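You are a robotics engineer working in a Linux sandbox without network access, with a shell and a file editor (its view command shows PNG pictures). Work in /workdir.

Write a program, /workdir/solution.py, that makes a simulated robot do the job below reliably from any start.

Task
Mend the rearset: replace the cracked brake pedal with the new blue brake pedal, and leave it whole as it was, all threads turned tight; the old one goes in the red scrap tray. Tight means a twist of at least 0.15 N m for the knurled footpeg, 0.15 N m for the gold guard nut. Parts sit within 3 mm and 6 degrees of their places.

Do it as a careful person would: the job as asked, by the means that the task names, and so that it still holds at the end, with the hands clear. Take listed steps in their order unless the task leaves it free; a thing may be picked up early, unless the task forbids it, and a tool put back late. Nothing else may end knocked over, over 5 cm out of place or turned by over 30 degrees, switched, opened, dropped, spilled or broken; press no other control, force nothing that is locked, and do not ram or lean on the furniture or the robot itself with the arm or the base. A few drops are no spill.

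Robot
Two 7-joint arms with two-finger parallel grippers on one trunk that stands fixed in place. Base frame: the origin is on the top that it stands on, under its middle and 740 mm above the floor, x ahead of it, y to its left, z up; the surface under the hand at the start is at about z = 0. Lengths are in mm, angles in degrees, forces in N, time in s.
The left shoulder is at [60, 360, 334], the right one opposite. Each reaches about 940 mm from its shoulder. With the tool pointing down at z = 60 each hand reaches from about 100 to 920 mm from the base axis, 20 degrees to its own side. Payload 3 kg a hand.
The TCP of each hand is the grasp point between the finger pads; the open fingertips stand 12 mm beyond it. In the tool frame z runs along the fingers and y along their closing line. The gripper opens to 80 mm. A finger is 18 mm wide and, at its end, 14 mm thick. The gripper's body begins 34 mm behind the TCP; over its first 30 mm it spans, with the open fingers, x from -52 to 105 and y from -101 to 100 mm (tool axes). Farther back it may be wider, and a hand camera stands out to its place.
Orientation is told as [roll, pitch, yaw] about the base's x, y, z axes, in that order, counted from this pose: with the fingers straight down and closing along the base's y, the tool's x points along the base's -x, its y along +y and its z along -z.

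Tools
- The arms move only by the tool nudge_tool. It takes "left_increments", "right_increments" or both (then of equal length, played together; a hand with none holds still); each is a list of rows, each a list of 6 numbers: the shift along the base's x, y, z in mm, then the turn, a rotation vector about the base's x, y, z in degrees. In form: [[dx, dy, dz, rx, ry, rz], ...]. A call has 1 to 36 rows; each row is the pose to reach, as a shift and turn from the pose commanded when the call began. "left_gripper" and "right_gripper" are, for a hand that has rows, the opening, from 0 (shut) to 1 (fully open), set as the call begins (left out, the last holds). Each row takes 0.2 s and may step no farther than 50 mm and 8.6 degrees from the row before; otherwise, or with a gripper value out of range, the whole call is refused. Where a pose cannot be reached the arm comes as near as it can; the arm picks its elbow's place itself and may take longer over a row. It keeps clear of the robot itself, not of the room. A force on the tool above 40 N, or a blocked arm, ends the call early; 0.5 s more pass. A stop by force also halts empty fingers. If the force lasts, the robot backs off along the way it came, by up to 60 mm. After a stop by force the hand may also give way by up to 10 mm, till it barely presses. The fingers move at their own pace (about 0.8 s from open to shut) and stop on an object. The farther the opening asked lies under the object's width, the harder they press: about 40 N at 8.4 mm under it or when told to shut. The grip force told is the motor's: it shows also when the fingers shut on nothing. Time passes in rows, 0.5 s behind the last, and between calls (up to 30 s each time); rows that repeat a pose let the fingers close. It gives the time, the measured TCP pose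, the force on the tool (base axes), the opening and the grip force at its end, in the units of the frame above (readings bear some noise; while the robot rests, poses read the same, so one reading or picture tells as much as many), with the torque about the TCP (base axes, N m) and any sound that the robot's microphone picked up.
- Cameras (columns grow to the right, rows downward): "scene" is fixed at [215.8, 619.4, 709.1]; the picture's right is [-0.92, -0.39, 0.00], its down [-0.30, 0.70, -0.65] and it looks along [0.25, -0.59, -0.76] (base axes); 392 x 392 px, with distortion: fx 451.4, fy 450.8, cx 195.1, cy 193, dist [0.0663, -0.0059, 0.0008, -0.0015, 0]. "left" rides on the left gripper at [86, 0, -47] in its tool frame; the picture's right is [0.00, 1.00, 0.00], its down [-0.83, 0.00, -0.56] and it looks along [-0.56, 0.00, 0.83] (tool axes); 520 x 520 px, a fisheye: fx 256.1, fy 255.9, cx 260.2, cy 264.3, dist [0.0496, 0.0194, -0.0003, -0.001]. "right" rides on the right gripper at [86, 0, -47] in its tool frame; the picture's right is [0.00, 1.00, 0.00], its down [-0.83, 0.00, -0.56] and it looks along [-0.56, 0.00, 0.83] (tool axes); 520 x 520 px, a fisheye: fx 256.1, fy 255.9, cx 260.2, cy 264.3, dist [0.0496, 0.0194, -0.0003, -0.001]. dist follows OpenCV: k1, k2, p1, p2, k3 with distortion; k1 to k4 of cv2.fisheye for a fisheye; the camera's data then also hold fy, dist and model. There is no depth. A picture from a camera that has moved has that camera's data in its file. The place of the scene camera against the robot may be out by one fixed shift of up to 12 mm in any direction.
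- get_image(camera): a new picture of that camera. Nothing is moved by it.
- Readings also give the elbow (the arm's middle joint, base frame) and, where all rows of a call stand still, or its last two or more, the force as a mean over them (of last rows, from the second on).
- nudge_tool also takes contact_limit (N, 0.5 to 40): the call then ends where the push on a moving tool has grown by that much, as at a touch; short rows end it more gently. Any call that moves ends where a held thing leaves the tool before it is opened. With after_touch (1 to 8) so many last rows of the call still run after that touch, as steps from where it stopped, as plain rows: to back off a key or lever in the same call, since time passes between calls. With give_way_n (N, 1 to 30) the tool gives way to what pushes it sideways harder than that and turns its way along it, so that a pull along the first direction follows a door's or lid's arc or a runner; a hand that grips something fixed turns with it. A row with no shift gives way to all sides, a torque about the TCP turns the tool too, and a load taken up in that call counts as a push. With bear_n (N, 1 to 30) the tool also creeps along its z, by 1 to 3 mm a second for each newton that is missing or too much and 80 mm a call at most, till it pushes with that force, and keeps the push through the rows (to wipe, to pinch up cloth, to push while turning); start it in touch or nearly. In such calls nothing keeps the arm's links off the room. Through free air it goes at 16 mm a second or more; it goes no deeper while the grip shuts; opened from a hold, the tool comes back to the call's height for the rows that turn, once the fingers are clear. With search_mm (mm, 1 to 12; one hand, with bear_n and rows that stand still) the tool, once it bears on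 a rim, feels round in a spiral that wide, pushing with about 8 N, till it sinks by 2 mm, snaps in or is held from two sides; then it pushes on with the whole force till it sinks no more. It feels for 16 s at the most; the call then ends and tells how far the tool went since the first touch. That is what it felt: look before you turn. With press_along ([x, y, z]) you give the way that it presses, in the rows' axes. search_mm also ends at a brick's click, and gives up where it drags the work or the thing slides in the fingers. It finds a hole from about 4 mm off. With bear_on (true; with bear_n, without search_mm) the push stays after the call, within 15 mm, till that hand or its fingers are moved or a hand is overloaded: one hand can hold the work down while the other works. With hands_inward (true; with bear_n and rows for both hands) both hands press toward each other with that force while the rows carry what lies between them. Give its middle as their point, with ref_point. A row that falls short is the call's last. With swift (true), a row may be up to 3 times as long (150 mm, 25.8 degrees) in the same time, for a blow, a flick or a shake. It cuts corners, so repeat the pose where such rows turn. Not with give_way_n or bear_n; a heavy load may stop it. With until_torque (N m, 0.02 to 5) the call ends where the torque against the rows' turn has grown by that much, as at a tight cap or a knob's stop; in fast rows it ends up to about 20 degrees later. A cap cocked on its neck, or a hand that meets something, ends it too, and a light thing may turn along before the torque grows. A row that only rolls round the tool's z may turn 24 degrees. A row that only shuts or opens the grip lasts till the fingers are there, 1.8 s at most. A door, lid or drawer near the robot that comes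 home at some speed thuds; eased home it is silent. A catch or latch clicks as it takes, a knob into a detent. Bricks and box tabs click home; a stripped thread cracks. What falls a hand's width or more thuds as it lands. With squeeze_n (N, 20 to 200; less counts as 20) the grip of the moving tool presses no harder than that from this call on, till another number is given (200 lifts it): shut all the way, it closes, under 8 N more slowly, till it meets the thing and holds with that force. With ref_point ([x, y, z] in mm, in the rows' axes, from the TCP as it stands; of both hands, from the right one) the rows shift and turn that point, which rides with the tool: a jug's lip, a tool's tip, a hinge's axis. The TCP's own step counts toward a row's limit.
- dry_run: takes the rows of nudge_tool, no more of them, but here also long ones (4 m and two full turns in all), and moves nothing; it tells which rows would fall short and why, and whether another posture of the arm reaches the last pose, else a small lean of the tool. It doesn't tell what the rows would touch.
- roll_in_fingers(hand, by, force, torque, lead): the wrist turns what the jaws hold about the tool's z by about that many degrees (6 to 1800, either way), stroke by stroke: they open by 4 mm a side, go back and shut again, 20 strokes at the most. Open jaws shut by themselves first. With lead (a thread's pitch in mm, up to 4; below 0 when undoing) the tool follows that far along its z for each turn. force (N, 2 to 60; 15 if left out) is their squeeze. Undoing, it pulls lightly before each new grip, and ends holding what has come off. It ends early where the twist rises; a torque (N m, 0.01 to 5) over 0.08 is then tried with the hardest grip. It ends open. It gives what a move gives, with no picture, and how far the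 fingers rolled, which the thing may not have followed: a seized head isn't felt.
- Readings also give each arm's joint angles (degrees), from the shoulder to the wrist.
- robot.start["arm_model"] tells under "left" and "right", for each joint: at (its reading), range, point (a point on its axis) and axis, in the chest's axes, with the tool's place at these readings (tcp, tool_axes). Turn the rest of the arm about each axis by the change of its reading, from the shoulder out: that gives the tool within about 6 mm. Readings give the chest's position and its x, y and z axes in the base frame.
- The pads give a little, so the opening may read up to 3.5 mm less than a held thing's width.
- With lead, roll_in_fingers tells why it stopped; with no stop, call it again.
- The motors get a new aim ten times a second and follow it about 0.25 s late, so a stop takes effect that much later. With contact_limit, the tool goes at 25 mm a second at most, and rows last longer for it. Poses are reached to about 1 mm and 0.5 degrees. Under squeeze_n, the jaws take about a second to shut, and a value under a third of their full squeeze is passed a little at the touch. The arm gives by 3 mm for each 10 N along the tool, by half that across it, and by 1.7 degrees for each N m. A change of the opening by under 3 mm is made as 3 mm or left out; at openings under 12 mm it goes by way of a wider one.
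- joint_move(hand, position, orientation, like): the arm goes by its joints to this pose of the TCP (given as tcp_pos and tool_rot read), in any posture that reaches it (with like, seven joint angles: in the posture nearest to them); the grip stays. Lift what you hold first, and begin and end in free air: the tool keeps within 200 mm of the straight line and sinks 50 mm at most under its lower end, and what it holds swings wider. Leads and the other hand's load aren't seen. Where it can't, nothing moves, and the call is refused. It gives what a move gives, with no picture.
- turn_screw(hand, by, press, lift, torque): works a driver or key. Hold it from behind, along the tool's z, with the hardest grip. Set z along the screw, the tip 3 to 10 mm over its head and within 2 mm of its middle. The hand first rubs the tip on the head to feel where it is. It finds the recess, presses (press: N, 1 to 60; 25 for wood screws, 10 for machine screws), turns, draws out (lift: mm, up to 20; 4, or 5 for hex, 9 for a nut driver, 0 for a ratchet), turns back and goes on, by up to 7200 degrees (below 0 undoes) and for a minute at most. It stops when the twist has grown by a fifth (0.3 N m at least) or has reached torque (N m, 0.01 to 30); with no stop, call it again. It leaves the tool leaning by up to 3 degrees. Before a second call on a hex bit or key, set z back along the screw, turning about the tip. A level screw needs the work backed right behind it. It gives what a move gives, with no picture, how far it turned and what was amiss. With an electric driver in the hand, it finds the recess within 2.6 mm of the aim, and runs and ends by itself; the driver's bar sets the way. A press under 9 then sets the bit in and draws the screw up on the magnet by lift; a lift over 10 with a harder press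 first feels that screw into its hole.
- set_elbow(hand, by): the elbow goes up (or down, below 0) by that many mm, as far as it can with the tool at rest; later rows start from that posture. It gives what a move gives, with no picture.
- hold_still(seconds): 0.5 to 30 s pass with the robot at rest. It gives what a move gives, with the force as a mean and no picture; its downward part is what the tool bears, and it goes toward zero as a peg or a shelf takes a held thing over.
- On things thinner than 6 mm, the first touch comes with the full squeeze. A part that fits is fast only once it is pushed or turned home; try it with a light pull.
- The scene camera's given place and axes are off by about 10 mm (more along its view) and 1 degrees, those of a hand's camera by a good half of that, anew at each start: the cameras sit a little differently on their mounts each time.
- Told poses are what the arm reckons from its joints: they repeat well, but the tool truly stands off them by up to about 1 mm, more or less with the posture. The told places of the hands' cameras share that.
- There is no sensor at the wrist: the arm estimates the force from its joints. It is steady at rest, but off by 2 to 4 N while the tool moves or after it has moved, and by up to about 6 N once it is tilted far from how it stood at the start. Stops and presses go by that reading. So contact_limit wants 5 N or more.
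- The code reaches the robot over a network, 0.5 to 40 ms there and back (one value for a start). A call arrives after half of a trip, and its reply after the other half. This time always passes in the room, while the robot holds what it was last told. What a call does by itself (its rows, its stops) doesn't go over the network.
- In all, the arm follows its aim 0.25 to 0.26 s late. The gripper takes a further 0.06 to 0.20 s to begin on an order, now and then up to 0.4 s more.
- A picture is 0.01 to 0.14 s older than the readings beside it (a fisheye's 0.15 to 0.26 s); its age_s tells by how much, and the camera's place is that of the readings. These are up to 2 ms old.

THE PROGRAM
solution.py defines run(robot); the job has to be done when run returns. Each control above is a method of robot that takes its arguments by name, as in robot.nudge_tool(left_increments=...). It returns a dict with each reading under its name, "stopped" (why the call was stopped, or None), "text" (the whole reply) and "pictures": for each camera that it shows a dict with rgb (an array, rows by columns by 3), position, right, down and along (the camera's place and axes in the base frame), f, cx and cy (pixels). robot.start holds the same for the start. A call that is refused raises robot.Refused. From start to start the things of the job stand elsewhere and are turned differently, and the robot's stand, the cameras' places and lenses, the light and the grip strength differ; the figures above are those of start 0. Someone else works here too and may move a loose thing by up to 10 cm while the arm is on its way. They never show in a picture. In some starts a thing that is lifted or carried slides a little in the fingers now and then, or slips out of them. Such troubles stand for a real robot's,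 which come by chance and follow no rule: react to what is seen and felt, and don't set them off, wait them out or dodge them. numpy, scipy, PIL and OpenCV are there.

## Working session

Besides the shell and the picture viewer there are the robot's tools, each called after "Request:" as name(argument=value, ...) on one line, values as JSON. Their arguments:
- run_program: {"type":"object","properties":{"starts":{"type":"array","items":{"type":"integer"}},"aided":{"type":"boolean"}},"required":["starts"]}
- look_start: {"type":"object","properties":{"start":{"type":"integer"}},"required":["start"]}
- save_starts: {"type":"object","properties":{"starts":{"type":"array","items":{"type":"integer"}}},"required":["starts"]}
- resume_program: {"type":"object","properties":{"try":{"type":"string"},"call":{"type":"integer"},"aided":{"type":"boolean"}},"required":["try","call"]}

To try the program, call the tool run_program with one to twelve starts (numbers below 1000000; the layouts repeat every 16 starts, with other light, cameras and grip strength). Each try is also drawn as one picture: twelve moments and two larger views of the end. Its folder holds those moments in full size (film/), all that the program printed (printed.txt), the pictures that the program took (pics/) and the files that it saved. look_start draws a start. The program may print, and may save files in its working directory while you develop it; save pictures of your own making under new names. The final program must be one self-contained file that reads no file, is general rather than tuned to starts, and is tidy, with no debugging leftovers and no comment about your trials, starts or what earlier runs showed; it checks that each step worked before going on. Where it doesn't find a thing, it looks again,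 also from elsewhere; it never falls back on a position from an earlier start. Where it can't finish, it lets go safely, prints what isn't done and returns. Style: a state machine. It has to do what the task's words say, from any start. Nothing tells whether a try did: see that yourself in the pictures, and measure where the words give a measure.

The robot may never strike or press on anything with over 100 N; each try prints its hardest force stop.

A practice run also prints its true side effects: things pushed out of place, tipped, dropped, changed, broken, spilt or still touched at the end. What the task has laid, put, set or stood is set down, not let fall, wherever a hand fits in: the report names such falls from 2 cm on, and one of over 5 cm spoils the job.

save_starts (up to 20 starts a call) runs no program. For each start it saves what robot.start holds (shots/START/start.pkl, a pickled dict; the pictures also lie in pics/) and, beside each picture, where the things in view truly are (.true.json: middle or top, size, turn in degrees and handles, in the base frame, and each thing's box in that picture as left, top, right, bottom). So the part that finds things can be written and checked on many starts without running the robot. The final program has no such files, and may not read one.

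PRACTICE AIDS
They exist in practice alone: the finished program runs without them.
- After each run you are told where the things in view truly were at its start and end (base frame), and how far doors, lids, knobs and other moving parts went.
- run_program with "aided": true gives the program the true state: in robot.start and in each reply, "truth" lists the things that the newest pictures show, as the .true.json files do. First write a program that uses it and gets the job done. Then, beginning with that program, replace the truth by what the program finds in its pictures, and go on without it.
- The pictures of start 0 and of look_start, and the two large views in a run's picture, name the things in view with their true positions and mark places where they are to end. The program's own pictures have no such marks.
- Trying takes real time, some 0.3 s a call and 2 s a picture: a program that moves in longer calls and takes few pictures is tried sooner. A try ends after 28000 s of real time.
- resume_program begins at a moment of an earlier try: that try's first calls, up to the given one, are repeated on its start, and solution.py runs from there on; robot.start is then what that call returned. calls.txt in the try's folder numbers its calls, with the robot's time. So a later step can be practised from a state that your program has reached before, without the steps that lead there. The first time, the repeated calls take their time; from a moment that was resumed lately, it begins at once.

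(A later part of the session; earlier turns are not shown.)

```bash
cd /workdir && wc -l src/*.py && cat src/a_geometry.py src/b_things.py
```

```text
  149 src/a_geometry.py
   91 src/b_things.py
  177 src/c_vision.py
  131 src/d_arm.py
   50 src/e_bench.py
  382 src/f_job.py
  980 total
"""Mend the rearset: swap the cracked brake pedal for the blue one.

The hand cameras are calibrated on the jig. Footpeg, nuts and heel guard are taken off and
parked on free table, the old pedal is laid in the scrap tray, and all is built up again
round the new pedal. The footpeg comes off first and goes on last, as it stands in the way
of a hand that turns the nuts.

Lengths are in mm, angles in degrees. The "hand frame" has its origin at the TCP and is
parallel to the base frame when the tool's roll, pitch and yaw are zero.
"""
import enum
import math

import cv2
import numpy as np
from scipy.optimize import least_squares
from scipy.spatial.transform import Rotation


class Trouble(Exception):
    """A step did not go as it should."""


# ---------------------------------------------------------------------------- geometry

def wrap(angle):
    return (angle + 180.0) % 360.0 - 180.0


def ramp(value, zero, one):
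    return np.clip((value - zero) / (one - zero), 0, 1)


class Pose:
    """A rigid transform."""

    def __init__(self, p, R):
        self.p, self.R = np.array(p, float), R

    @staticmethod
    def at(x=0.0, y=0.0, z=0.0, roll=0.0, pitch=0.0, yaw=0.0):
        return Pose([x, y, z], Rotation.from_euler("xyz", [roll, pitch, yaw], degrees=True).as_matrix())

    def __call__(self, points):
        return np.asarray(points, float) @ self.R.T + self.p

    def __mul__(self, other):
        return Pose(self(other.p), self.R @ other.R)

    def inverse(self):
        return Pose(-self.p @ self.R, self.R.T)

    def moved(self, step):
        """Shifted by step[:3] and turned about its own origin by the rotation vector step[3:]."""
        return Pose(self.p + step[:3], Rotation.from_rotvec(step[3:], degrees=True).as_matrix() @ self.R)

    def shifted(self, x=0.0, y=0.0, z=0.0):
        return Pose(self.p + [x, y, z], self.R)

    @property
    def angles(self):
        return Rotation.from_matrix(self.R).as_euler("xyz", degrees=True)

    @property
    def yaw(self):
        return math.degrees(math.atan2(self.R[1, 0], self.R[0, 0]))

    @property
    def tilt(self):
        return math.degrees(math.acos(np.clip(self.R[2, 2], -1, 1)))


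class Prism:
    """An upright prism; its outline runs anticlockwise round the circles (x, y, radius).

    colour names the class of pixels that it shows as (None: any edge will do). Shiny sides
    mirror what is round them, so only the rim of the face in view is trusted for fine work.
    """

    def __init__(self, circles, z0, z1, colour=None, shiny=False, step=1.5):
        self.z0, self.z1, self.colour, self.shiny, self.step = z0, z1, colour, shiny, step
        circles = np.array(circles, float)
        if len(circles) == 1:
            starts, ends = [0.0], [2 * math.pi]
        else:
            dx, dy, dr = (np.roll(circles, -1, 0) - circles).T
            ends = np.arctan2(dy, dx) - np.arccos(-dr / np.hypot(dx, dy))
            starts = np.roll(ends, 1)
            ends = starts + (ends - starts) % (2 * math.pi)
        arcs = []
        for (x, y, radius), start, end in zip(circles, starts, ends):
            t = np.linspace(start, end, 64)
            arcs.append(np.c_[x + radius * np.cos(t), y + radius * np.sin(t)])
        line = np.vstack(arcs + [arcs[0][:1]])
        run = np.r_[0, np.cumsum(np.linalg.norm(np.diff(line, axis=0), axis=1))]
        t = np.linspace(0, run[-1], max(24, int(run[-1] / step)), endpoint=False)
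        self.ring = np.c_[np.interp(t, run, line[:, 0]), np.interp(t, run, line[:, 1])]
        along = np.roll(self.ring, -1, 0) - np.roll(self.ring, 1, 0)
        self.along = np.c_[along / np.linalg.norm(along, axis=1)[:, None], np.zeros(len(t))]
        self.outward = np.cross(self.along, [0, 0, 1.0])

    def level(self, z):
        return np.c_[self.ring, np.full(len(self.ring), z)]

    def corners(self):
        return np.vstack([self.level(self.z0), self.level(self.z1)])

    def silhouette(self, eye, fine=False):
        """Points of the outline as seen from eye, with their tangents and outward normals."""
        up = np.array([0, 0, 1.0])
        facing = ((eye - self.level(0)) * self.outward).sum(1) > 0
        top, bottom = facing != (eye[2] > self.z1), facing != (eye[2] < self.z0)
        if fine and self.shiny and not self.z0 < eye[2] < self.z1:
            sight = self.level(self.z1) - eye
            narrow = np.abs((sight * self.outward).sum(1) / sight[:, 2]) * (self.z1 - self.z0) < 0.4
            rim, none = ~facing | narrow, np.zeros_like(facing)
            top, bottom = (rim, none) if eye[2] > self.z1 else (none, rim)
            facing = none
        points = [self.level(self.z1)[top], self.level(self.z0)[bottom]]
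        tangents = [self.along[top], self.along[bottom]]
        outward = [self.outward[top] + up, self.outward[bottom] - up]
        heights = np.arange(self.z0 + self.step, self.z1 - self.step / 2, self.step)
        for i in np.flatnonzero(facing != np.roll(facing, 1)):
            points.append(np.r_[self.ring[i], 0] + heights[:, None] * up)
            tangents.append(np.tile(up, (len(heights), 1)))
            outward.append(np.tile(self.outward[i], (len(heights), 1)))
        points, tangents, outward = np.vstack(points), np.vstack(tangents), np.vstack(outward)
        normals = np.cross(tangents, points - eye)
        normals *= (np.sign((normals * outward).sum(1)) / np.linalg.norm(normals, axis=1))[:, None]
        return points, tangents, normals


def disc(x, y, radius, z0, z1, colour=None, **kind):
    return Prism([(x, y, radius)], z0, z1, colour, **kind)


def slab(x0, x1, y0, y1, z0, z1, colour=None, radius=2.0, **kind):
    corners = [(x1 - radius, y0 + radius), (x1 - radius, y1 - radius),
               (x0 + radius, y1 - radius), (x0 + radius, y0 + radius)]
    return Prism([(x, y, radius) for x, y in corners], z0, z1, colour, **kind)


def block_points(x0, x1, y0, y1, z, step=9.0):
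    """A grid of points over a level rectangle."""
    xs = np.linspace(x0, x1, math.ceil(abs(x1 - x0) / step) + 1)
    ys = np.linspace(y0, y1, math.ceil(abs(y1 - y0) / step) + 1)
    return np.array([(x, y, z) for x in xs for y in ys])


# ---------------------------------------------------------------------------- the things
# The jig's frame: origin on the table under the pedal's pivot, x along the fitted pedal.

STUDS = ((-74.0, 46.0), (-24.0, 52.0))
PLATE = slab(-110.2, 110.2, -58.1, 102.1, 2.1, 5.9, "navy", step=4)
PLATE_BOLTS = [disc(x, y, 4.4, 10.9, 11.1, "steel") for x in (-99.3, 99.3) for y in (-47.15, 91.15)]
BRACKET_BOLTS = [disc(6.1, 66.1, 5.6, 34.4, 34.6, "steel"), disc(50.25, 75.1, 5.6, 34.4, 34.6, "steel")]
FITTED_NUTS = [disc(x, y, 11, 63.5, 72.9, "gold", step=2) for x, y in STUDS]
JIG_BODY = [slab(-110, 110, -58, 102, 0, 12), slab(-92, 66, -20, 90, 0, 36), slab(-82, -16, -8, 100, 0, 55),
            disc(0, 0, 8, 0, 61)] + [disc(x, y, 4, 0, 70) for x, y in STUDS]
TRAY = [slab(-75, 75, -115, 115, 7, 30, "red", radius=14, step=4)]
TRAY_FLOOR = 4.0
ROBOT_BODY = [disc(0, 0, 62, 0, 900, step=8)] + [
    prism for y in (-360, 360) for prism in (disc(60, y, 78, 0, 420, step=8), slab(-100, 60, y - 100, y + 100, 0, 100))]


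def pedal_shape(colour):
    knee, toe = (60.3, -15.9, 7.4), (123.0, -7.7, 8.7)
    return [Prism([(-46, 6, 8.9), (0, 0, 13.1)], 0, 12, colour, shiny=True),
            Prism([(0, 0, 15.0), knee], 0, 12, colour, shiny=True),
            Prism([knee, toe], 0, 12, colour, shiny=True),
            disc(0, 0, 14.8, 0, 14.3, colour, shiny=True),
            disc(*toe[:2], 6.8, 12, 45.4, colour, shiny=True),
            disc(-46, 6, 3.4, 11.9, 12, step=0.5)]


class Part:
    """A loose part. Its frame has the origin on its underside, below the place to grip.

    shape is what the cameras look for, body what the hand must keep clear of. grips are
    poses of the hand in the part's frame, seat is the part's place in the jig's frame, entry
    the height of its underside where it meets the tip of its stud, marks the holes that must
    meet the studs, and width the reading of jaws that hold it.
    """
    pitch, gap = None, 60.0
    spare_grips = ()

    def __init__(self, name, seat):
        self.name, self.seat = name, seat
        self.pose, self.place = None, "jig"

    def settled(self, planned, met):
        """The grip once the jaws have shut; their grooves centre what is round."""
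        return Pose([*planned.p[:2], met.p[2]], met.R)

    def proper(self, grip):
        return np.linalg.norm(grip.p[:2]) < 20


def all_round(x, y, z):
    return [Pose.at(x, y, z, yaw=yaw) for yaw in range(0, 360, 15)]


class Footpeg(Part):
    shape = [disc(0, 0, 12.5, 72.8, 78.6, "black")]
    body = [disc(0, 0, 13.5, 0, 80)]
    grips, marks, gap = all_round(0, 0, 56), [(0, 0, 0)], 160.0
    width, entry, sink, pitch, turns = 23.0, 61.0, 5.0, 1.5, 4.7


class Nut(Part):
    shape = [disc(0, 0, 11, 4.5, 13.9, "gold")]
    body = [disc(0, 0, 11, 0, 15)]
    grips, marks = all_round(0, 0, 15.0), [(0, 0, 0)]
    width, entry, sink, pitch, turns = 20.5, 70.0, 4.5, 1.0, 6.2


class Guard(Part):
    outline = [(-11.7, 46.4, 16.8), (-11.9, -1.5, 11.7), (12.2, -3.5, 11.7), (40.8, 51.0, 13.1)]
    marks = [(-10, 43, 0), (40, 49, 0)]
    shape = [Prism(outline, 0, 4.5, "grey", shiny=True)] + [disc(x, y, 3.4, 4.4, 4.5, step=0.5) for x, y, _ in marks]
    body = [Prism(outline, 0, 5), slab(-16, 16, -6, 6, 5, 19)]
    grips = [Pose.at(z=19), Pose.at(z=19, yaw=180)]
    width, entry, sink = 11.3, 70.0, 16.0

    def settled(self, planned, met):
        return Pose([met.p[0], 0, met.p[2]], planned.R @ Pose.at(0, 0, 0, *met.angles[:2]).R)


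class Pedal(Part):
    marks = [(-46, 6, 0), (0, 0, 0)]
    body = pedal_shape(None)[:5]
    grips = [Pose.at(z=14, yaw=-8), Pose.at(z=14, yaw=172)]
    spare_grips, gap = all_round(123.0, -7.7, 36), 100.0
    width, entry, sink = 29.3, 48.0, 17.0

    def __init__(self, name, colour):
        super().__init__(name, Pose.at(z=31))
        self.shape = pedal_shape(colour)
```

```bash
cd /workdir && cat src/c_vision.py src/d_arm.py
```

```text
# ---------------------------------------------------------------------------- seeing

def camera_pose(picture):
    left, _, right = np.linalg.svd(np.array([picture["right"], picture["down"], picture["along"]], float).T)
    return Pose(picture["position"], left @ right)


class View:
    """A fisheye picture, its colours taken relative to the green of the table."""

    def __init__(self, picture, mount):
        self.told = camera_pose(picture)
        self.camera = self.told * mount
        self.focal = np.array([picture["f"], picture["fy"]])
        self.centre = np.array([picture["cx"], picture["cy"]])
        self.lens = picture["dist"]
        image = cv2.GaussianBlur(np.asarray(picture["rgb"], np.float32), (0, 0), 0.7)
        r, g, b = image.transpose(2, 0, 1)
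        green = (2 * g - r - b > 0.22 * g) & (g > 0.98 * np.maximum(r, b)) & (np.minimum(r, b) > 0.6 * g) & (g > 50)
        table = np.median(image[green], 0) if green.sum() > 2000 else [112, 135, 115]
        self.image = image / np.float32(table)
        r, g, b = self.image.transpose(2, 0, 1)
        light = (r + g + b + 0.05) / 3
        u, v = (r - g) / (3 * light), (b - g) / (3 * light)
        self.classes = {
            "table": ramp(u + v, 0.07, 0.04) * ramp(np.abs(u - v), 0.09, 0.06) * ramp(light, 0.3, 0.4),
            "gold": ramp(v, 0.02, -0.18) * ramp(u, 0.0, 0.06),
            "blue": ramp(v - u, 0.14, 0.42),
            "navy": ramp(v, 0.02, 0.10) * ramp(u, 0.12, 0.07) * ramp(light, 0.95, 0.75),
            "grey": ramp(u + v, 0.02, 0.09) * ramp(np.abs(u - v), 0.12, 0.08) * ramp(light, 0.5, 0.7),
            "red": ramp(u, 0.10, 0.30) * ramp(v, -0.1, -0.05),
            "rust": ramp(u, 0.08, 0.18) * ramp(u, 0.52, 0.38) * ramp(v, -0.1, -0.05),
            "black": ramp(light, 0.75, 0.45) * ramp(np.abs(u - v), 0.2, 0.12),
            "steel": ramp(light, 0.4, 0.9),
        }

    def stretch(self, angle):
        return 1 + sum(k * angle ** (2 * i + 2) for i, k in enumerate(self.lens))

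    def project(self, points, camera=None):
        camera = camera or self.camera
        q = (np.asarray(points, float) - camera.p) @ camera.R
        off = np.hypot(q[..., 0], q[..., 1]) + 1e-9
        angle = np.arctan2(off, q[..., 2])
        return q[..., :2] * (angle * self.stretch(angle) / off)[..., None] * self.focal + self.centre

    def shows(self, pixels, rim=4):
        size = np.array(self.image.shape[1::-1]) - 1
        return (((pixels > rim) & (pixels < size - rim)).all(-1)
                & (np.linalg.norm(pixels - self.centre, axis=-1) < 1.14 * self.focal[0] - rim))

    @staticmethod
    def sample(image, pixels):
        pixels = pixels.astype(np.float32)
        return cv2.remap(image, pixels[..., 0], pixels[..., 1], cv2.INTER_LINEAR)

    def from_above(self, colour, xs, ys, z):
        """The class map on a level grid: rows along y, columns along x."""
        x, y = np.meshgrid(xs, ys)
        pixels = self.project(np.stack([x, y, np.full(x.shape, z)], -1))
        return self.sample(self.classes[colour], pixels) * self.shows(pixels)

    def edges(self, prisms, pose, reach, fine):
        """Looks for the outline within reach pixels of where pose puts it.

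        Returns the model's points, the normals in the picture, the pixels found, and how many
        points were in view.
        """
        eye = pose.inverse()(self.camera.p)
        found, in_view = [(np.zeros((0, 3)), np.zeros((0, 2)), np.zeros((0, 2)))], 0
        for prism in prisms:
            points, tangents, outward = prism.silhouette(eye, fine)
            if not len(points) or not (fine or prism.colour):
                continue
            pixels = self.project(pose(points))
            along = self.project(pose(points + 0.1 * tangents)) - pixels
            normals = np.c_[along[:, 1], -along[:, 0]] / (np.linalg.norm(along, axis=1)[:, None] + 1e-9)
            normals *= np.sign((normals * (self.project(pose(points + 0.1 * outward)) - pixels)).sum(1))[:, None]
            good = self.shows(pixels)
            in_view += good.sum()
            if prism.colour:
                offsets = np.arange(-reach - 3, reach + 3.1, 0.5)
                profile = self.sample(self.classes[prism.colour], pixels[:, None] + offsets[:, None] * normals[:, None])
                windows = np.lib.stride_tricks.sliding_window_view(profile, 13, axis=1)
                fall = windows[..., :6].mean(2) - windows[..., 7:].mean(2)
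                best = (fall * (1 - 0.15 * np.abs(offsets[6:-6]) / reach)).argmax(1)
                pixels = pixels + offsets[6:-6][best, None] * normals
                good &= fall[np.arange(len(best)), best] > 0.4
            offsets = np.arange(-3, 3.1, 0.5)
            for _ in range(3):
                profile = self.sample(self.image, pixels[:, None] + offsets[:, None] * normals[:, None])
                contrast = profile[:, 1:4].mean(1) - profile[:, -4:-1].mean(1)
                fall = np.einsum("ijk,ik->ij", profile[:, :-1] - profile[:, 1:], contrast)
                weights = np.maximum(fall, 0) ** 2 * np.hanning(14)[1:-1]
                pixels = pixels + (weights @ (offsets[:-1] + 0.25) / (weights.sum(1) + 1e-12))[:, None] * normals
            good &= self.shows(pixels) & (np.linalg.norm(contrast, axis=1) > 0.15)
            found.append((points[good], normals[good], pixels[good]))
        return (*(np.concatenate(column) for column in zip(*found)), in_view)

    def misfit(self, edges, pose, camera=None):
        points, normals, pixels, _ = edges
        return ((pixels - self.project(pose(points), camera)) * normals).sum(1)


LEVEL = (0, 1, 5)


def fit(views, prisms, pose, free=LEVEL, reaches=(12, 7, 4, 2, 2, 2)):
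    """Fits the free ones of x, y, z and the three turns. Returns the pose and the share of outline that agrees."""
    def step(values):
        full = np.zeros(6)
        full[list(free)] = values
        return pose.moved(full)

    def misfits(values):
        trial = step(values)
        return np.concatenate([view.misfit(found, trial) for view, found in zip(views, edges)] + [0.1 * values])

    for reach in reaches:
        edges = [view.edges(prisms, pose, reach, fine=reach <= 2) for view in views]
        result = least_squares(misfits, np.zeros(len(free)), loss="cauchy", f_scale=max(0.4, reach / 5))
        pose = step(result.x)
    agreeing = (np.abs(result.fun[:-len(free)]) < 1.0).sum()
    return pose, agreeing / max(20, sum(found[3] for found in edges))


def match(view, prisms, centre, radius, yaws, z=0.0, allowed=None, cell=2.5):
    """Slides the prisms' top faces over the picture, as seen from above. Returns the best pose and its score."""
    groups = {}
    for prism in prisms:
        if prism.colour:
            groups.setdefault(prism.colour, []).append(prism)
    half = int(max(np.linalg.norm(prism.ring, axis=1).max() for prism in prisms) / cell) + 5
    count = int(radius / cell)
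    offsets = np.arange(-count - half, count + half + 1) * cell
    maps = {colour: view.from_above(colour, centre[0] + offsets, centre[1] + offsets, z + group[0].z1)
            for colour, group in groups.items()}
    x, y = np.meshgrid(centre[0] + offsets[half:-half], centre[1] + offsets[half:-half])
    barred = np.zeros(x.shape, bool) if allowed is None else ~allowed(np.stack([x, y], -1))
    best_pose, best_score = None, -np.inf
    for yaw in yaws:
        score = 0
        for colour, group in groups.items():
            inside = np.zeros((2 * half + 1,) * 2, np.uint8)
            for prism in group:
                ring = Pose.at(yaw=yaw)(prism.level(0))[:, :2] / cell + half
                cv2.fillPoly(inside, [np.round(ring).astype(np.int32)], 1)
            around = cv2.dilate(inside, np.ones((7, 7), np.uint8)) - inside
            template = (inside / inside.sum() - around / around.sum()).astype(np.float32)
            score = score + cv2.matchTemplate(maps[colour], template, cv2.TM_CCORR) / len(groups)
        score[barred] = -1
        i = np.unravel_index(score.argmax(), score.shape)
        if score[i] > best_score:
            best_pose, best_score = Pose.at(x[i], y[i], z, yaw=yaw), score[i]
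    return best_pose, best_score


def calibrate(views, mount, jig):
    """Fits the camera's true place on its hand and the jig's pose to pictures of the whole rearset."""
    def unpack(values):
        return mount * Pose.at(*values[:6]), jig.moved(np.r_[values[6:8], 0, 0, 0, values[8]])

    def misfits(values):
        trial_mount, trial_jig = unpack(values)
        return np.concatenate([view.misfit(found, trial_jig, view.told * trial_mount)
                               for view, found in zip(views, edges)] + [0.1 * values])

    for reach in (25, 16, 10, 6, 3, 2, 2):
        prisms = [PLATE] + FITTED_NUTS + (PLATE_BOLTS + BRACKET_BOLTS if reach < 8 else [])
        edges = [view.edges(prisms, jig, reach, fine=False) for view in views]
        result = least_squares(misfits, np.zeros(9), loss="cauchy", f_scale=max(0.4, reach / 5))
        mount, jig = unpack(result.x)
        for view in views:
            view.camera = view.told * mount
    return mount, jig, (np.abs(result.fun) < 1.0).sum() / max(1, sum(found[3] for found in edges))


# ---------------------------------------------------------------------------- moving

def finger_points(opening):
    """Points under the fingers, in the hand frame."""
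    return np.vstack([block_points(-9, 9, side * opening / 2, side * (opening / 2 + out), z, step=4)
                      for side in (1, -1) for out, z in ((14, -12), (45, 10))])


PALM_POINTS = np.vstack([block_points(-32, 32, -104, 104, 34), block_points(-105, 0, -28, 28, 32),
                         block_points(0, 52, -50, 50, 50)])


class Arm:
    """One arm with its gripper and camera.

    here and all aims are (x, y, z, roll, pitch, yaw), with a yaw that runs on past half a
    turn as the wrist does. Twist is the yaw counted from the middle of the wrist's range.
    """
    NEAR, FAR, TWIST = 328.0, 770.0, 145.0
    HIGH = 430.0

    def __init__(self, robot, name):
        self.robot, self.name, self.side = robot, name, 1 if name == "left" else -1
        self.shoulder = np.array([60.0, 360.0 * self.side])
        self.mount, self.jig, self.resting = Pose.at(), None, False
        self.here = self.opening = None
        self.read(robot.start)

    def read(self, reply):
        position, angles = reply[f"{self.name}_tcp_pos"], reply[f"{self.name}_tool_rot"]
        rough = self.polar(position)[1] + self.side * reply[f"{self.name}_joint angles"][6]
        self.here = np.r_[position, angles[:2], rough + wrap(angles[2] - rough)]
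        self.opening = reply[f"{self.name}_opening"]
        return reply

    @property
    def pose(self):
        return Pose.at(*self.here)

    def polar(self, point):
        x, y = point[0] - self.shoulder[0], point[1] - self.shoulder[1]
        return math.hypot(x, y), math.degrees(math.atan2(y, x))

    def mid_yaw(self, point):
        return self.polar(point)[1] - 45 * self.side

    def twist(self, pose):
        return wrap(pose.yaw - self.mid_yaw(pose.p))

    def aim(self, pose):
        return np.r_[pose.p, pose.angles[:2], self.mid_yaw(pose.p) + self.twist(pose)]

    def strain(self, pose):
        """How hard pose is to reach: 0 with ease, infinite where it can't be."""
        radius, twist = self.polar(pose.p)[0], abs(self.twist(pose))
        if not self.NEAR <= radius <= self.FAR or twist > self.TWIST:
            return math.inf
        return 4 * max(0, 360 - radius, radius - 720) + max(0, twist - 100)

    def within_reach(self, pose):
        radius = self.polar(pose.p)[0]
        place = self.shoulder + (pose.p[:2] - self.shoulder) * np.clip(radius, self.NEAR + 5, self.FAR) / radius
        twist = np.clip(self.twist(pose), -self.TWIST, self.TWIST)
        return Pose.at(*place, pose.p[2], yaw=self.mid_yaw(place) + twist)

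    def route(self, start, end, step=40.0):
        """Aims from start to end, on an arc round the shoulder."""
        a, b = np.r_[self.polar(start), start[2:]], np.r_[self.polar(end), end[2:]]
        length = math.hypot(b[0] - a[0], math.radians(b[1] - a[1]) * max(a[0], b[0]), b[2] - a[2])
        count = max(1, math.ceil(length / step), math.ceil(np.linalg.norm(b[3:] - a[3:]) / 7.5))
        aims = np.linspace(a, b, count + 1)[1:]
        bearing = np.radians(aims[:, 1])
        aims[:, :2] = self.shoulder + aims[:, :1] * np.c_[np.cos(bearing), np.sin(bearing)]
        return aims

    def rows(self, aims):
        """Rows count from the measured pose, so each call also takes out the error left by the last."""
        origin, poses = self.pose, [Pose.at(*aim) for aim in aims]
        return [np.r_[pose.p - origin.p, Rotation.from_matrix(pose.R @ origin.R.T).as_rotvec(degrees=True)].tolist()
                for pose in poses]

    def play(self, aims, **options):
        self.resting = False
        options[f"{self.name}_increments"] = self.rows(aims)
        return self.read(self.robot.nudge_tool(**options))["stopped"]

    def go(self, aim, step=40.0):
        """A move through free air."""
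        for _ in range(3):
            aims = self.route(self.here, aim, step)
            for first in range(0, len(aims), 22):
                stretch = aims[first:first + 22]
                stop = self.play([*stretch, stretch[-1]])
                if stop:
                    raise Trouble(f"the {self.name} arm was stopped: {stop}")
                if np.linalg.norm(self.here - stretch[-1]) > 15:
                    raise Trouble(f"the {self.name} arm can't reach its aim")
            if np.linalg.norm(self.here - aim) < 2.5:
                return
        raise Trouble(f"the {self.name} arm falls short of its aim")

    def at_height(self, z):
        return np.r_[self.here[:2], z, self.here[3:]]

    def feel(self, aim, step, limit=6.0):
        """A slow move that ends at a touch. Tells whether there was one."""
        return bool(self.play(self.route(self.here, aim, max(step, abs(aim[2] - self.here[2]) / 35)),
                              contact_limit=limit))

    def jaws(self, opening):
        if abs(opening - self.opening) > 1.5:
            self.play([self.here], squeeze_n=200, **{f"{self.name}_gripper": min(1.0, opening / 80)})

    def roll(self, by, pitch, **options):
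        """Winds the wrist back and rolls what is between the jaws. Returns why it stopped, and the angle."""
        self.go(np.r_[self.here[:5], self.mid_yaw(self.here) + math.copysign(90, by)])
        reply = self.read(self.robot.roll_in_fingers(hand=self.name, by=by, lead=math.copysign(pitch, by), **options))
        return reply["stopped"] or "", abs(reply.get("fingers rolled", 0))

    def look(self):
        self.read(self.robot.hold_still(seconds=0.5))
        return View(self.robot.get_image(camera=self.name)["pictures"][self.name], self.mount)

    def rest(self):
        """Up, and out to the arm's own side."""
        if not self.resting:
            self.go(self.at_height(self.HIGH))
            self.go(self.aim(Pose.at(430, 620 * self.side, self.HIGH, yaw=35 * self.side)))
            self.resting = True
```

```bash
cd /workdir && cat src/e_bench.py src/f_job.py
```

```text
class Bench:
    """A map of the heights on the table. Bodies are pairs of prisms and their pose."""
    CELL = 5.0
    XS, YS = np.arange(-100, 900, CELL), np.arange(-850, 850, CELL)
    MARGINS = (5, 15, 25)

    def __init__(self, views, bodies):
        """What is neither green nor a known body is taken to rise steeply from its near edge."""
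        bare = self.paint(bodies, 15) > 0
        for view in views:
            bare |= view.from_above("table", self.XS, self.YS, 0) > 0.6
        unknown = cv2.morphologyEx(np.uint8(~bare), cv2.MORPH_OPEN, np.ones((3, 3), np.uint8))
        inward = cv2.distanceTransform(unknown, cv2.DIST_L2, 5) * self.CELL
        onward = np.zeros(unknown.shape)
        for column in range(unknown.shape[1]):
            onward[:, column] = (onward[:, column - 1] + self.CELL) * unknown[:, column]
        self.clutter = np.minimum(280, 2 * np.where(inward <= 25, inward, np.maximum(inward, onward)))
        self.heights = self.room = None

    def cells(self, points):
        index = np.rint((np.asarray(points)[..., :2] - [self.XS[0], self.YS[0]]) / self.CELL).astype(int)
        return np.clip(index[..., 1], 0, len(self.YS) - 1), np.clip(index[..., 0], 0, len(self.XS) - 1)

    def grown(self, heights, margin):
        size = 2 * round(margin / self.CELL) + 1
        return cv2.dilate(heights, cv2.getStructuringElement(cv2.MORPH_ELLIPSE, (size, size)))

    def paint(self, bodies, margin=0):
        heights = np.zeros((len(self.YS), len(self.XS)))
        solids = [pose(prism.corners()) for prisms, pose in bodies for prism in prisms]
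        for corners in sorted(solids, key=lambda solid: solid[:, 2].max()):
            rows, columns = self.cells(corners)
            cv2.fillConvexPoly(heights, cv2.convexHull(np.int32(np.c_[columns, rows])), corners[:, 2].max() + 2)
        return self.grown(heights, margin)

    def set(self, bodies):
        heights = np.maximum(self.clutter, self.paint(bodies))
        self.heights = [self.grown(heights, margin) for margin in self.MARGINS]
        self.room = cv2.distanceTransform(np.uint8(heights == 0), cv2.DIST_L2, 5) * self.CELL

    def rise_needed(self, points, level=1):
        """By how much the points have to go up to be clear of everything."""
        return (self.heights[level][self.cells(points)] - points[:, 2]).max()

    def squeeze(self, points):
        """How tight a place the points are in: 0 with room all round, infinite where they touch."""
        tight = [self.rise_needed(points, level) > 0 for level in range(len(self.MARGINS))]
        return math.inf if tight[0] else 60.0 * sum(tight)


# ---------------------------------------------------------------------------- the job

class State(enum.Enum):
    SURVEY = enum.auto()
    PLAN = enum.auto()
    SIGHT = enum.auto()
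    SEARCH = enum.auto()
    GRASP = enum.auto()
    UNSCREW = enum.auto()
    LIFT = enum.auto()
    CARRY = enum.auto()
    LAY = enum.auto()
    MOUNT = enum.auto()
    TIGHTEN = enum.auto()
    RELEASE = enum.auto()
    INSPECT = enum.auto()
    RECOVER = enum.auto()
    GIVE_UP = enum.auto()
    DONE = enum.auto()


class Job:
    """The state machine. Each state is a method of the same name that returns the next state."""
    TROUBLES = 3
    TORQUE = 0.3

    def __init__(self, robot):
        self.arms = [Arm(robot, "right"), Arm(robot, "left")]
        self.footpeg = Footpeg("footpeg", Pose.at(z=47))
        self.nuts = [Nut(f"guard nut {i + 1}", Pose.at(x, y, 59)) for i, (x, y) in enumerate(STUDS)]
        self.guard = Guard("heel guard", Pose.at(-64, 3, 54))
        self.old, self.new = Pedal("cracked pedal", "rust"), Pedal("blue pedal", "blue")
        kept = [self.footpeg, *self.nuts, self.guard]
        self.parts = kept + [self.old, self.new]
        self.errands = ([(part, "table") for part in kept] + [(self.old, "tray"), (self.new, "jig")]
                        + [(part, "jig") for part in reversed(kept)])
        self.jig = self.tray = self.bench = None
        self.arm = self.part = self.grip = self.goal = self.bound_for = None
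        self.troubles = 0

    def run(self):
        state = State.SURVEY
        while state is not State.DONE:
            try:
                state = getattr(self, state.name.lower())()
            except (Trouble, self.arms[0].robot.Refused) as trouble:
                print(f"{state.name.lower()}: {trouble}")
                self.troubles += 1
                state = State.RECOVER if self.troubles <= self.TROUBLES else State.GIVE_UP

    # ------------------------------------------------------------------------ getting about

    def bodies(self, without=None):
        return ([(ROBOT_BODY, Pose.at()), (JIG_BODY, self.jig), (TRAY, self.tray)]
                + [(part.body, part.pose) for part in self.parts if part is not without and part.place != "hand"])

    def take_arm(self, arm):
        for other in self.arms:
            if other is not arm:
                other.rest()
        self.arm = arm

    def hand_points(self):
        """The underside of the working hand and of its load, in the hand frame."""
        points = [PALM_POINTS, finger_points(self.arm.opening)]
        if self.part and self.part.place == "hand":
            points += [self.grip.inverse()(prism.corners()[::3]) for prism in self.part.body]
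        return np.vstack(points)

    def travel(self, pose):
        """Up to the least height that clears all on the way, across, and down to pose."""
        self.bench.set(self.bodies())
        arm, points = self.arm, self.hand_points()
        start, end = arm.here, arm.aim(pose)
        hub = arm.aim(arm.within_reach(Pose.at(*self.jig([0, 20, 0]), yaw=start[5])))
        ways = [[end], [np.r_[start[:3], end[3:]], end], [np.r_[end[:3], start[3:]], end],
                [hub, np.r_[hub[:3], end[3:]], end]]
        options = []
        for way in ways:
            if any(abs(aim[5] - arm.mid_yaw(aim)) > arm.TWIST + 5 for aim in way[:-1]):
                continue
            aims = np.vstack([start] + [arm.route(a, b, 15) for a, b in zip([start] + way, way)])
            floor = max(aim[2] + self.bench.rise_needed(Pose.at(*aim)(points), 0) for aim in aims)
            options.append((max(floor + 10, start[2], end[2]) + 10 * len(way), len(options), way))
        height, _, way = min(options)
        height -= 10 * len(way)
        if height > arm.HIGH + 5:
            raise Trouble("there is no clear way")
        for aim in [arm.at_height(height)] + [np.r_[aim[:2], height, aim[3:]] for aim in way] + [end]:
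            if np.linalg.norm(aim - arm.here) > 2:
                arm.go(aim)

    def look_from(self, pose):
        """A picture from pose, or from as near to it as the hand safely gets."""
        pose = self.arm.within_reach(pose)
        self.bench.set(self.bodies())
        self.travel(pose.shifted(z=max(0, self.bench.rise_needed(pose(self.hand_points()), 0) + 10)))
        return self.arm.look()

    def overviews(self):
        """Pictures of the whole table from high up, taken one by one as they are asked for."""
        arm = self.arm
        for x, y, z, yaw in ((300, 0, 330, 0), (310, -260, 310, -45), (330, 50, 310, -180)):
            aim = arm.aim(arm.within_reach(Pose.at(x, y * arm.side, z, yaw=yaw * arm.side)))
            arm.go(arm.at_height(max(z, arm.here[2])))
            arm.go(np.r_[aim[:2], arm.here[2], aim[3:]])
            arm.go(aim)
            yield arm.look()

    # ------------------------------------------------------------------------ planning

    def seat(self, part, arm):
        return arm.jig * part.seat

    def ease(self, part, arm, hand, place):
        """The cost of holding part with the hand at this pose; infinite where that can't be."""
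        if part.pitch and place == "jig":
            hand = Pose.at(*hand.p, yaw=arm.mid_yaw(hand.p))
        cost = arm.strain(hand)
        if cost < math.inf:
            fingers = [finger_points(part.width + 18)] if place == "table" else []
            tightness = self.bench.squeeze(hand(np.vstack([PALM_POINTS] + fingers)))
            cost += tightness if place == "table" or tightness == math.inf else 0
        return cost

    def spots(self, part):
        """Poses on bare table for part: near, but out of the way of what is still to come."""
        x, y = np.meshgrid(self.bench.XS[::4], self.bench.YS[::4])
        places = np.c_[x.ravel(), y.ravel()]
        places = places[(self.bench.room[self.bench.cells(places)] > 30) & (places[:, 0] > 110)]
        cost = np.linalg.norm(places - part.pose.p[:2], axis=1)
        busy = [(np.zeros(3), 190), (self.jig.p, part.gap)]
        busy += [(self.tray([0, y, 0]), part.gap) for y in (-40, 40)]
        busy += [(other.pose(grip.p), max(part.gap, other.gap)) for other in self.parts
                 if other is not part and other.place == "table" for grip in [other.grips[0], *other.spare_grips[:1]]]
        for point, gap in busy:
            cost += 4 * np.maximum(0, gap - np.linalg.norm(places - point[:2], axis=1))
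        footprint = np.vstack([prism.level(0)[::4] for prism in part.body])
        for place in places[np.argsort(cost)[:400]]:
            for turn in sorted(range(-165, 181, 15), key=abs):
                pose = Pose.at(*place, yaw=part.pose.yaw + turn)
                if self.bench.room[self.bench.cells(pose(footprint))].min() > 22:
                    yield pose

    def goals(self, part, place, arm, grip):
        if place == "table":
            return self.spots(part)
        if place == "tray":
            return [self.tray * Pose.at(x, 0, TRAY_FLOOR, yaw=yaw) * Pose.at(-38.5, 4)
                    for x in (0, -15, 15) for yaw in (90, -90)]
        seat = self.seat(part, arm)
        return [Pose.at(*seat.p, yaw=arm.mid_yaw(seat.p) + 90 - grip.yaw) if part.pitch else seat]

    def holds(self, part, pose, place, grips):
        """The arms and grips that can take part from pose, the handiest first."""
        options = []
        for arm in self.arms:
            for grip in grips:
                hand = pose * grip
                cost = self.ease(part, arm, hand, place)
                if cost < math.inf:
                    change = 0.1 * abs(wrap(hand.yaw - arm.here[5])) if arm is self.arm else 60
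                    options.append((cost + change, len(options), arm, grip))
        return [(arm, grip) for _, _, arm, grip in sorted(options)]

    def goal_for(self, part, place, arm, grip):
        """Where this arm and grip can bring part straight away; None if nowhere."""
        limit = 100 if place == "table" else math.inf
        return next((goal for goal in self.goals(part, place, arm, grip)
                     if self.ease(part, arm, goal * grip, place) < limit), None)

    def stopover_for(self, part, place, arm, grip):
        """A pose on the table from which another arm or grip can bring part to place."""
        for spot in self.spots(part):
            if self.ease(part, arm, spot * grip, "table") < 100:
                for other, next_grip in self.holds(part, spot, "table", part.grips):
                    if (self.ease(part, other, spot * next_grip, "table") < 100
                            and self.goal_for(part, place, other, next_grip)):
                        return spot
        return None

    # ------------------------------------------------------------------------ finding

    def find(self, shape, view, centre, radius, yaws=range(0, 360, 6), z=0.0, cell=2.5):
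        """The pose of shape in view, or None."""
        pose, score = match(view, shape, centre, radius, yaws, z, cell=cell)
        if score < 0.3:
            return None
        pose, agreement = fit([view], shape, pose, LEVEL if len(yaws) > 1 else LEVEL[:2])
        return pose if agreement > 0.3 else None

    def find_anywhere(self, name, shape, views):
        for view in views:
            pose = self.find(shape, view, (290, 0), 420, cell=3.5)
            if pose:
                return pose
        raise Trouble(f"the {name} is not to be seen")

    # ------------------------------------------------------------------------ states

    def survey(self):
        """Calibrates each hand's camera on the jig, finds the things and maps the table."""
        for arm in self.arms:
            arm.go(arm.at_height(arm.HIGH))
        views = []
        for arm in self.arms:
            self.take_arm(arm)
            arm.mount = Pose.at()
            own = list(self.overviews())
            found = [match(view, [PLATE] + FITTED_NUTS, (260, 0), 260, range(0, 360, 5), cell=4) for view in own]
            arm.mount, self.jig, _ = calibrate(own, arm.mount, max(found, key=lambda result: result[1])[0])
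            for part in self.parts:
                part.pose = self.jig * part.seat
            self.tray = self.find_anywhere("tray", TRAY, own + views)
            self.new.pose, self.new.place = self.find_anywhere("blue pedal", self.new.shape, own + views), "table"
            self.bench = Bench(own + views, self.bodies())
            for twist, ahead, z in ((-135, 20, 160), (-45, 45, 160), (45, 0, 160), (135, 30, 160))[::arm.side]:
                centre = self.jig([-15, 22, z])
                own.append(self.look_from(Pose.at(*centre, yaw=arm.mid_yaw(centre) + twist) * Pose.at(ahead)))
            arm.mount, arm.jig, agreement = calibrate(own, arm.mount, self.jig)
            if agreement < 0.5:
                raise Trouble(f"the {arm.name} camera's pictures don't fit the jig")
            views += own
        self.jig = self.arm.jig
        self.bench = Bench(views, self.bodies())
        return State.PLAN

    def plan(self):
        """Picks the next errand, and the arm and grip for it."""
        while self.errands and self.errands[0][0].place == self.errands[0][1]:
            self.errands.pop(0)
        if not self.errands:
            return State.INSPECT
        part, place = self.errands[0]
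        self.bench.set(self.bodies(without=part))
        for finder, grips in ((self.goal_for, part.grips), (self.stopover_for, [*part.grips, *part.spare_grips])):
            for arm, grip in self.holds(part, part.pose, part.place, grips):
                if finder(part, place, arm, grip):
                    self.take_arm(arm)
                    self.part, self.grip = part, grip
                    return State.GRASP if part.place == "jig" else State.SIGHT
        raise Trouble(f"no hand can bring the {part.name} to the {place}")

    def sight(self):
        """Looks at the part from close by, just before it is taken."""
        part = self.part
        top = max(prism.z1 for prism in part.body)
        view = self.look_from((part.pose * self.grip * Pose.at(45)).shifted(z=top + 55 - self.grip.p[2]))
        yaws = [part.pose.yaw] if part.pitch else range(0, 360, 6)
        pose = self.find(part.shape, view, part.pose.p, 35, yaws, part.pose.p[2], cell=1.5 if part.pitch else 2.5)
        if not pose:
            return State.SEARCH
        change, part.pose = part.pose.inverse() * pose, pose
        return State.PLAN if np.linalg.norm(change.p) > 8 or abs(change.yaw) > 8 else State.GRASP

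    def search(self):
        part = self.part
        part.pose = self.find_anywhere(part.name, part.shape, self.overviews())
        return State.PLAN

    def grasp(self):
        arm, part = self.arm, self.part
        if part.place == "jig":
            part.pose = self.seat(part, arm)
            if part.pitch:
                self.grip = Pose.at(*self.grip.p, yaw=arm.mid_yaw(part.pose.p) - 90 - part.pose.yaw)
        hand = part.pose * self.grip
        arm.jaws(part.width + 18)
        self.travel(hand.shifted(z=40))
        for height in (8, 0):
            if arm.feel(arm.aim(hand.shifted(z=height)), 4, limit=9):
                raise Trouble(f"the fingers met something above the {part.name}")
        true_grip = part.pose.inverse() * arm.pose
        arm.jaws(0)
        if abs(arm.opening - part.width) > 3:
            raise Trouble(f"the jaws shut to {arm.opening} mm on the {part.name}")
        self.grip = part.settled(self.grip, true_grip)
        return State.UNSCREW if part.pitch and part.place == "jig" else State.LIFT

    def unscrew(self):
        arm, part = self.arm, self.part
        for _ in range(6):
            stop, _ = arm.roll(-1800, part.pitch, force=35)
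            if "come off" in stop:
                arm.jaws(0)
                return State.LIFT
            if stop:
                break
        raise Trouble(f"the {part.name} doesn't come off: {stop}")

    def lift(self):
        arm, part = self.arm, self.part
        clear = (75 if part.place == "jig" else 15) + self.grip.p[2]
        part.place = "hand"
        if arm.feel(arm.at_height(max(clear, arm.here[2] + 10)), 4, limit=15):
            raise Trouble(f"the {part.name} is stuck")
        self.check_hold()
        return State.CARRY

    def check_hold(self):
        if abs(self.arm.opening - self.part.width) > 4:
            raise Trouble(f"the {self.part.name} has left the fingers")

    def carry(self):
        arm, part, place = self.arm, self.part, self.errands[0][1]
        self.bench.set(self.bodies())
        self.goal = self.goal_for(part, place, arm, self.grip) if part.proper(self.grip) else None
        self.bound_for = place if self.goal else "table"
        self.goal = self.goal or self.stopover_for(part, place, arm, self.grip)
        if not self.goal:
            raise Trouble(f"there is no place for the {part.name}")
        above = part.entry + 16 - self.goal.p[2] if self.bound_for == "jig" else 14
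        self.travel((self.goal * self.grip).shifted(z=above))
        self.check_hold()
        return State.MOUNT if self.bound_for == "jig" else State.LAY

    def lay(self):
        """Sets the part down by touch."""
        hand = self.goal * self.grip
        if not self.arm.feel(self.arm.aim(hand.shifted(z=-10)), 1.2):
            raise Trouble(f"the {self.part.name} touches nothing")
        self.check_hold()
        if self.arm.here[2] > hand.p[2] + 6:
            raise Trouble(f"something lies under the {self.part.name}")
        return State.RELEASE

    def mount(self):
        """Lowers the part over its studs; where it lands on them it tries again a little aside."""
        arm, part = self.arm, self.part
        for x, y in PROBES:
            hand = self.goal.shifted(x, y) * self.grip
            entry = hand.shifted(z=part.entry - self.goal.p[2])
            for height in (12, 9, 6.5, 4.5, 3):
                arm.play([arm.aim(entry.shifted(z=height))])
            touched = arm.feel(arm.aim(entry.shifted(z=-part.sink - 4)), 1.0)
            self.check_hold()
            if touched and arm.here[2] < entry.p[2] - part.sink + 2:
                return State.TIGHTEN if part.pitch else State.RELEASE
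            arm.go(arm.aim(entry.shifted(z=15)))
        raise Trouble(f"the {part.name} doesn't go over its stud")

    def tighten(self):
        arm, part = self.arm, self.part
        part.place, total = "jig", 0
        for _ in range(6):
            stop, angle = arm.roll(1800, part.pitch, force=15, torque=self.TORQUE)
            total += angle
            if stop:
                break
        if "torque asked" not in stop or total < (part.turns - 1.5) * 360:
            raise Trouble(f"the {part.name} is not tight after {total / 360:.1f} turns: {stop}")
        return State.RELEASE

    def release(self):
        arm, part = self.arm, self.part
        part.place = self.bound_for
        part.pose = self.seat(part, arm) if part.place == "jig" else self.goal
        arm.jaws(part.width + 18)
        arm.go(arm.at_height(arm.here[2] + 45), step=15)
        return State.PLAN

    def inspect(self):
        centre = self.jig([0, 10, 190])
        self.look_from(Pose.at(*centre, yaw=self.arm.mid_yaw(centre)) * Pose.at(20))
        for arm in self.arms:
            arm.rest()
        return State.DONE

    def recover(self):
        return State.GIVE_UP

    def give_up(self):
        print("Not done:", ", ".join(f"{part.name} to the {place}" for part, place in self.errands))
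        return State.DONE


PROBES = [(0, 0)] + [(radius * math.cos(angle), radius * math.sin(angle)) for radius, count in ((0.7, 6), (1.4, 10))
                     for angle in np.linspace(0, 2 * math.pi, count, endpoint=False)]


def run(robot):
    Job(robot).run()
```

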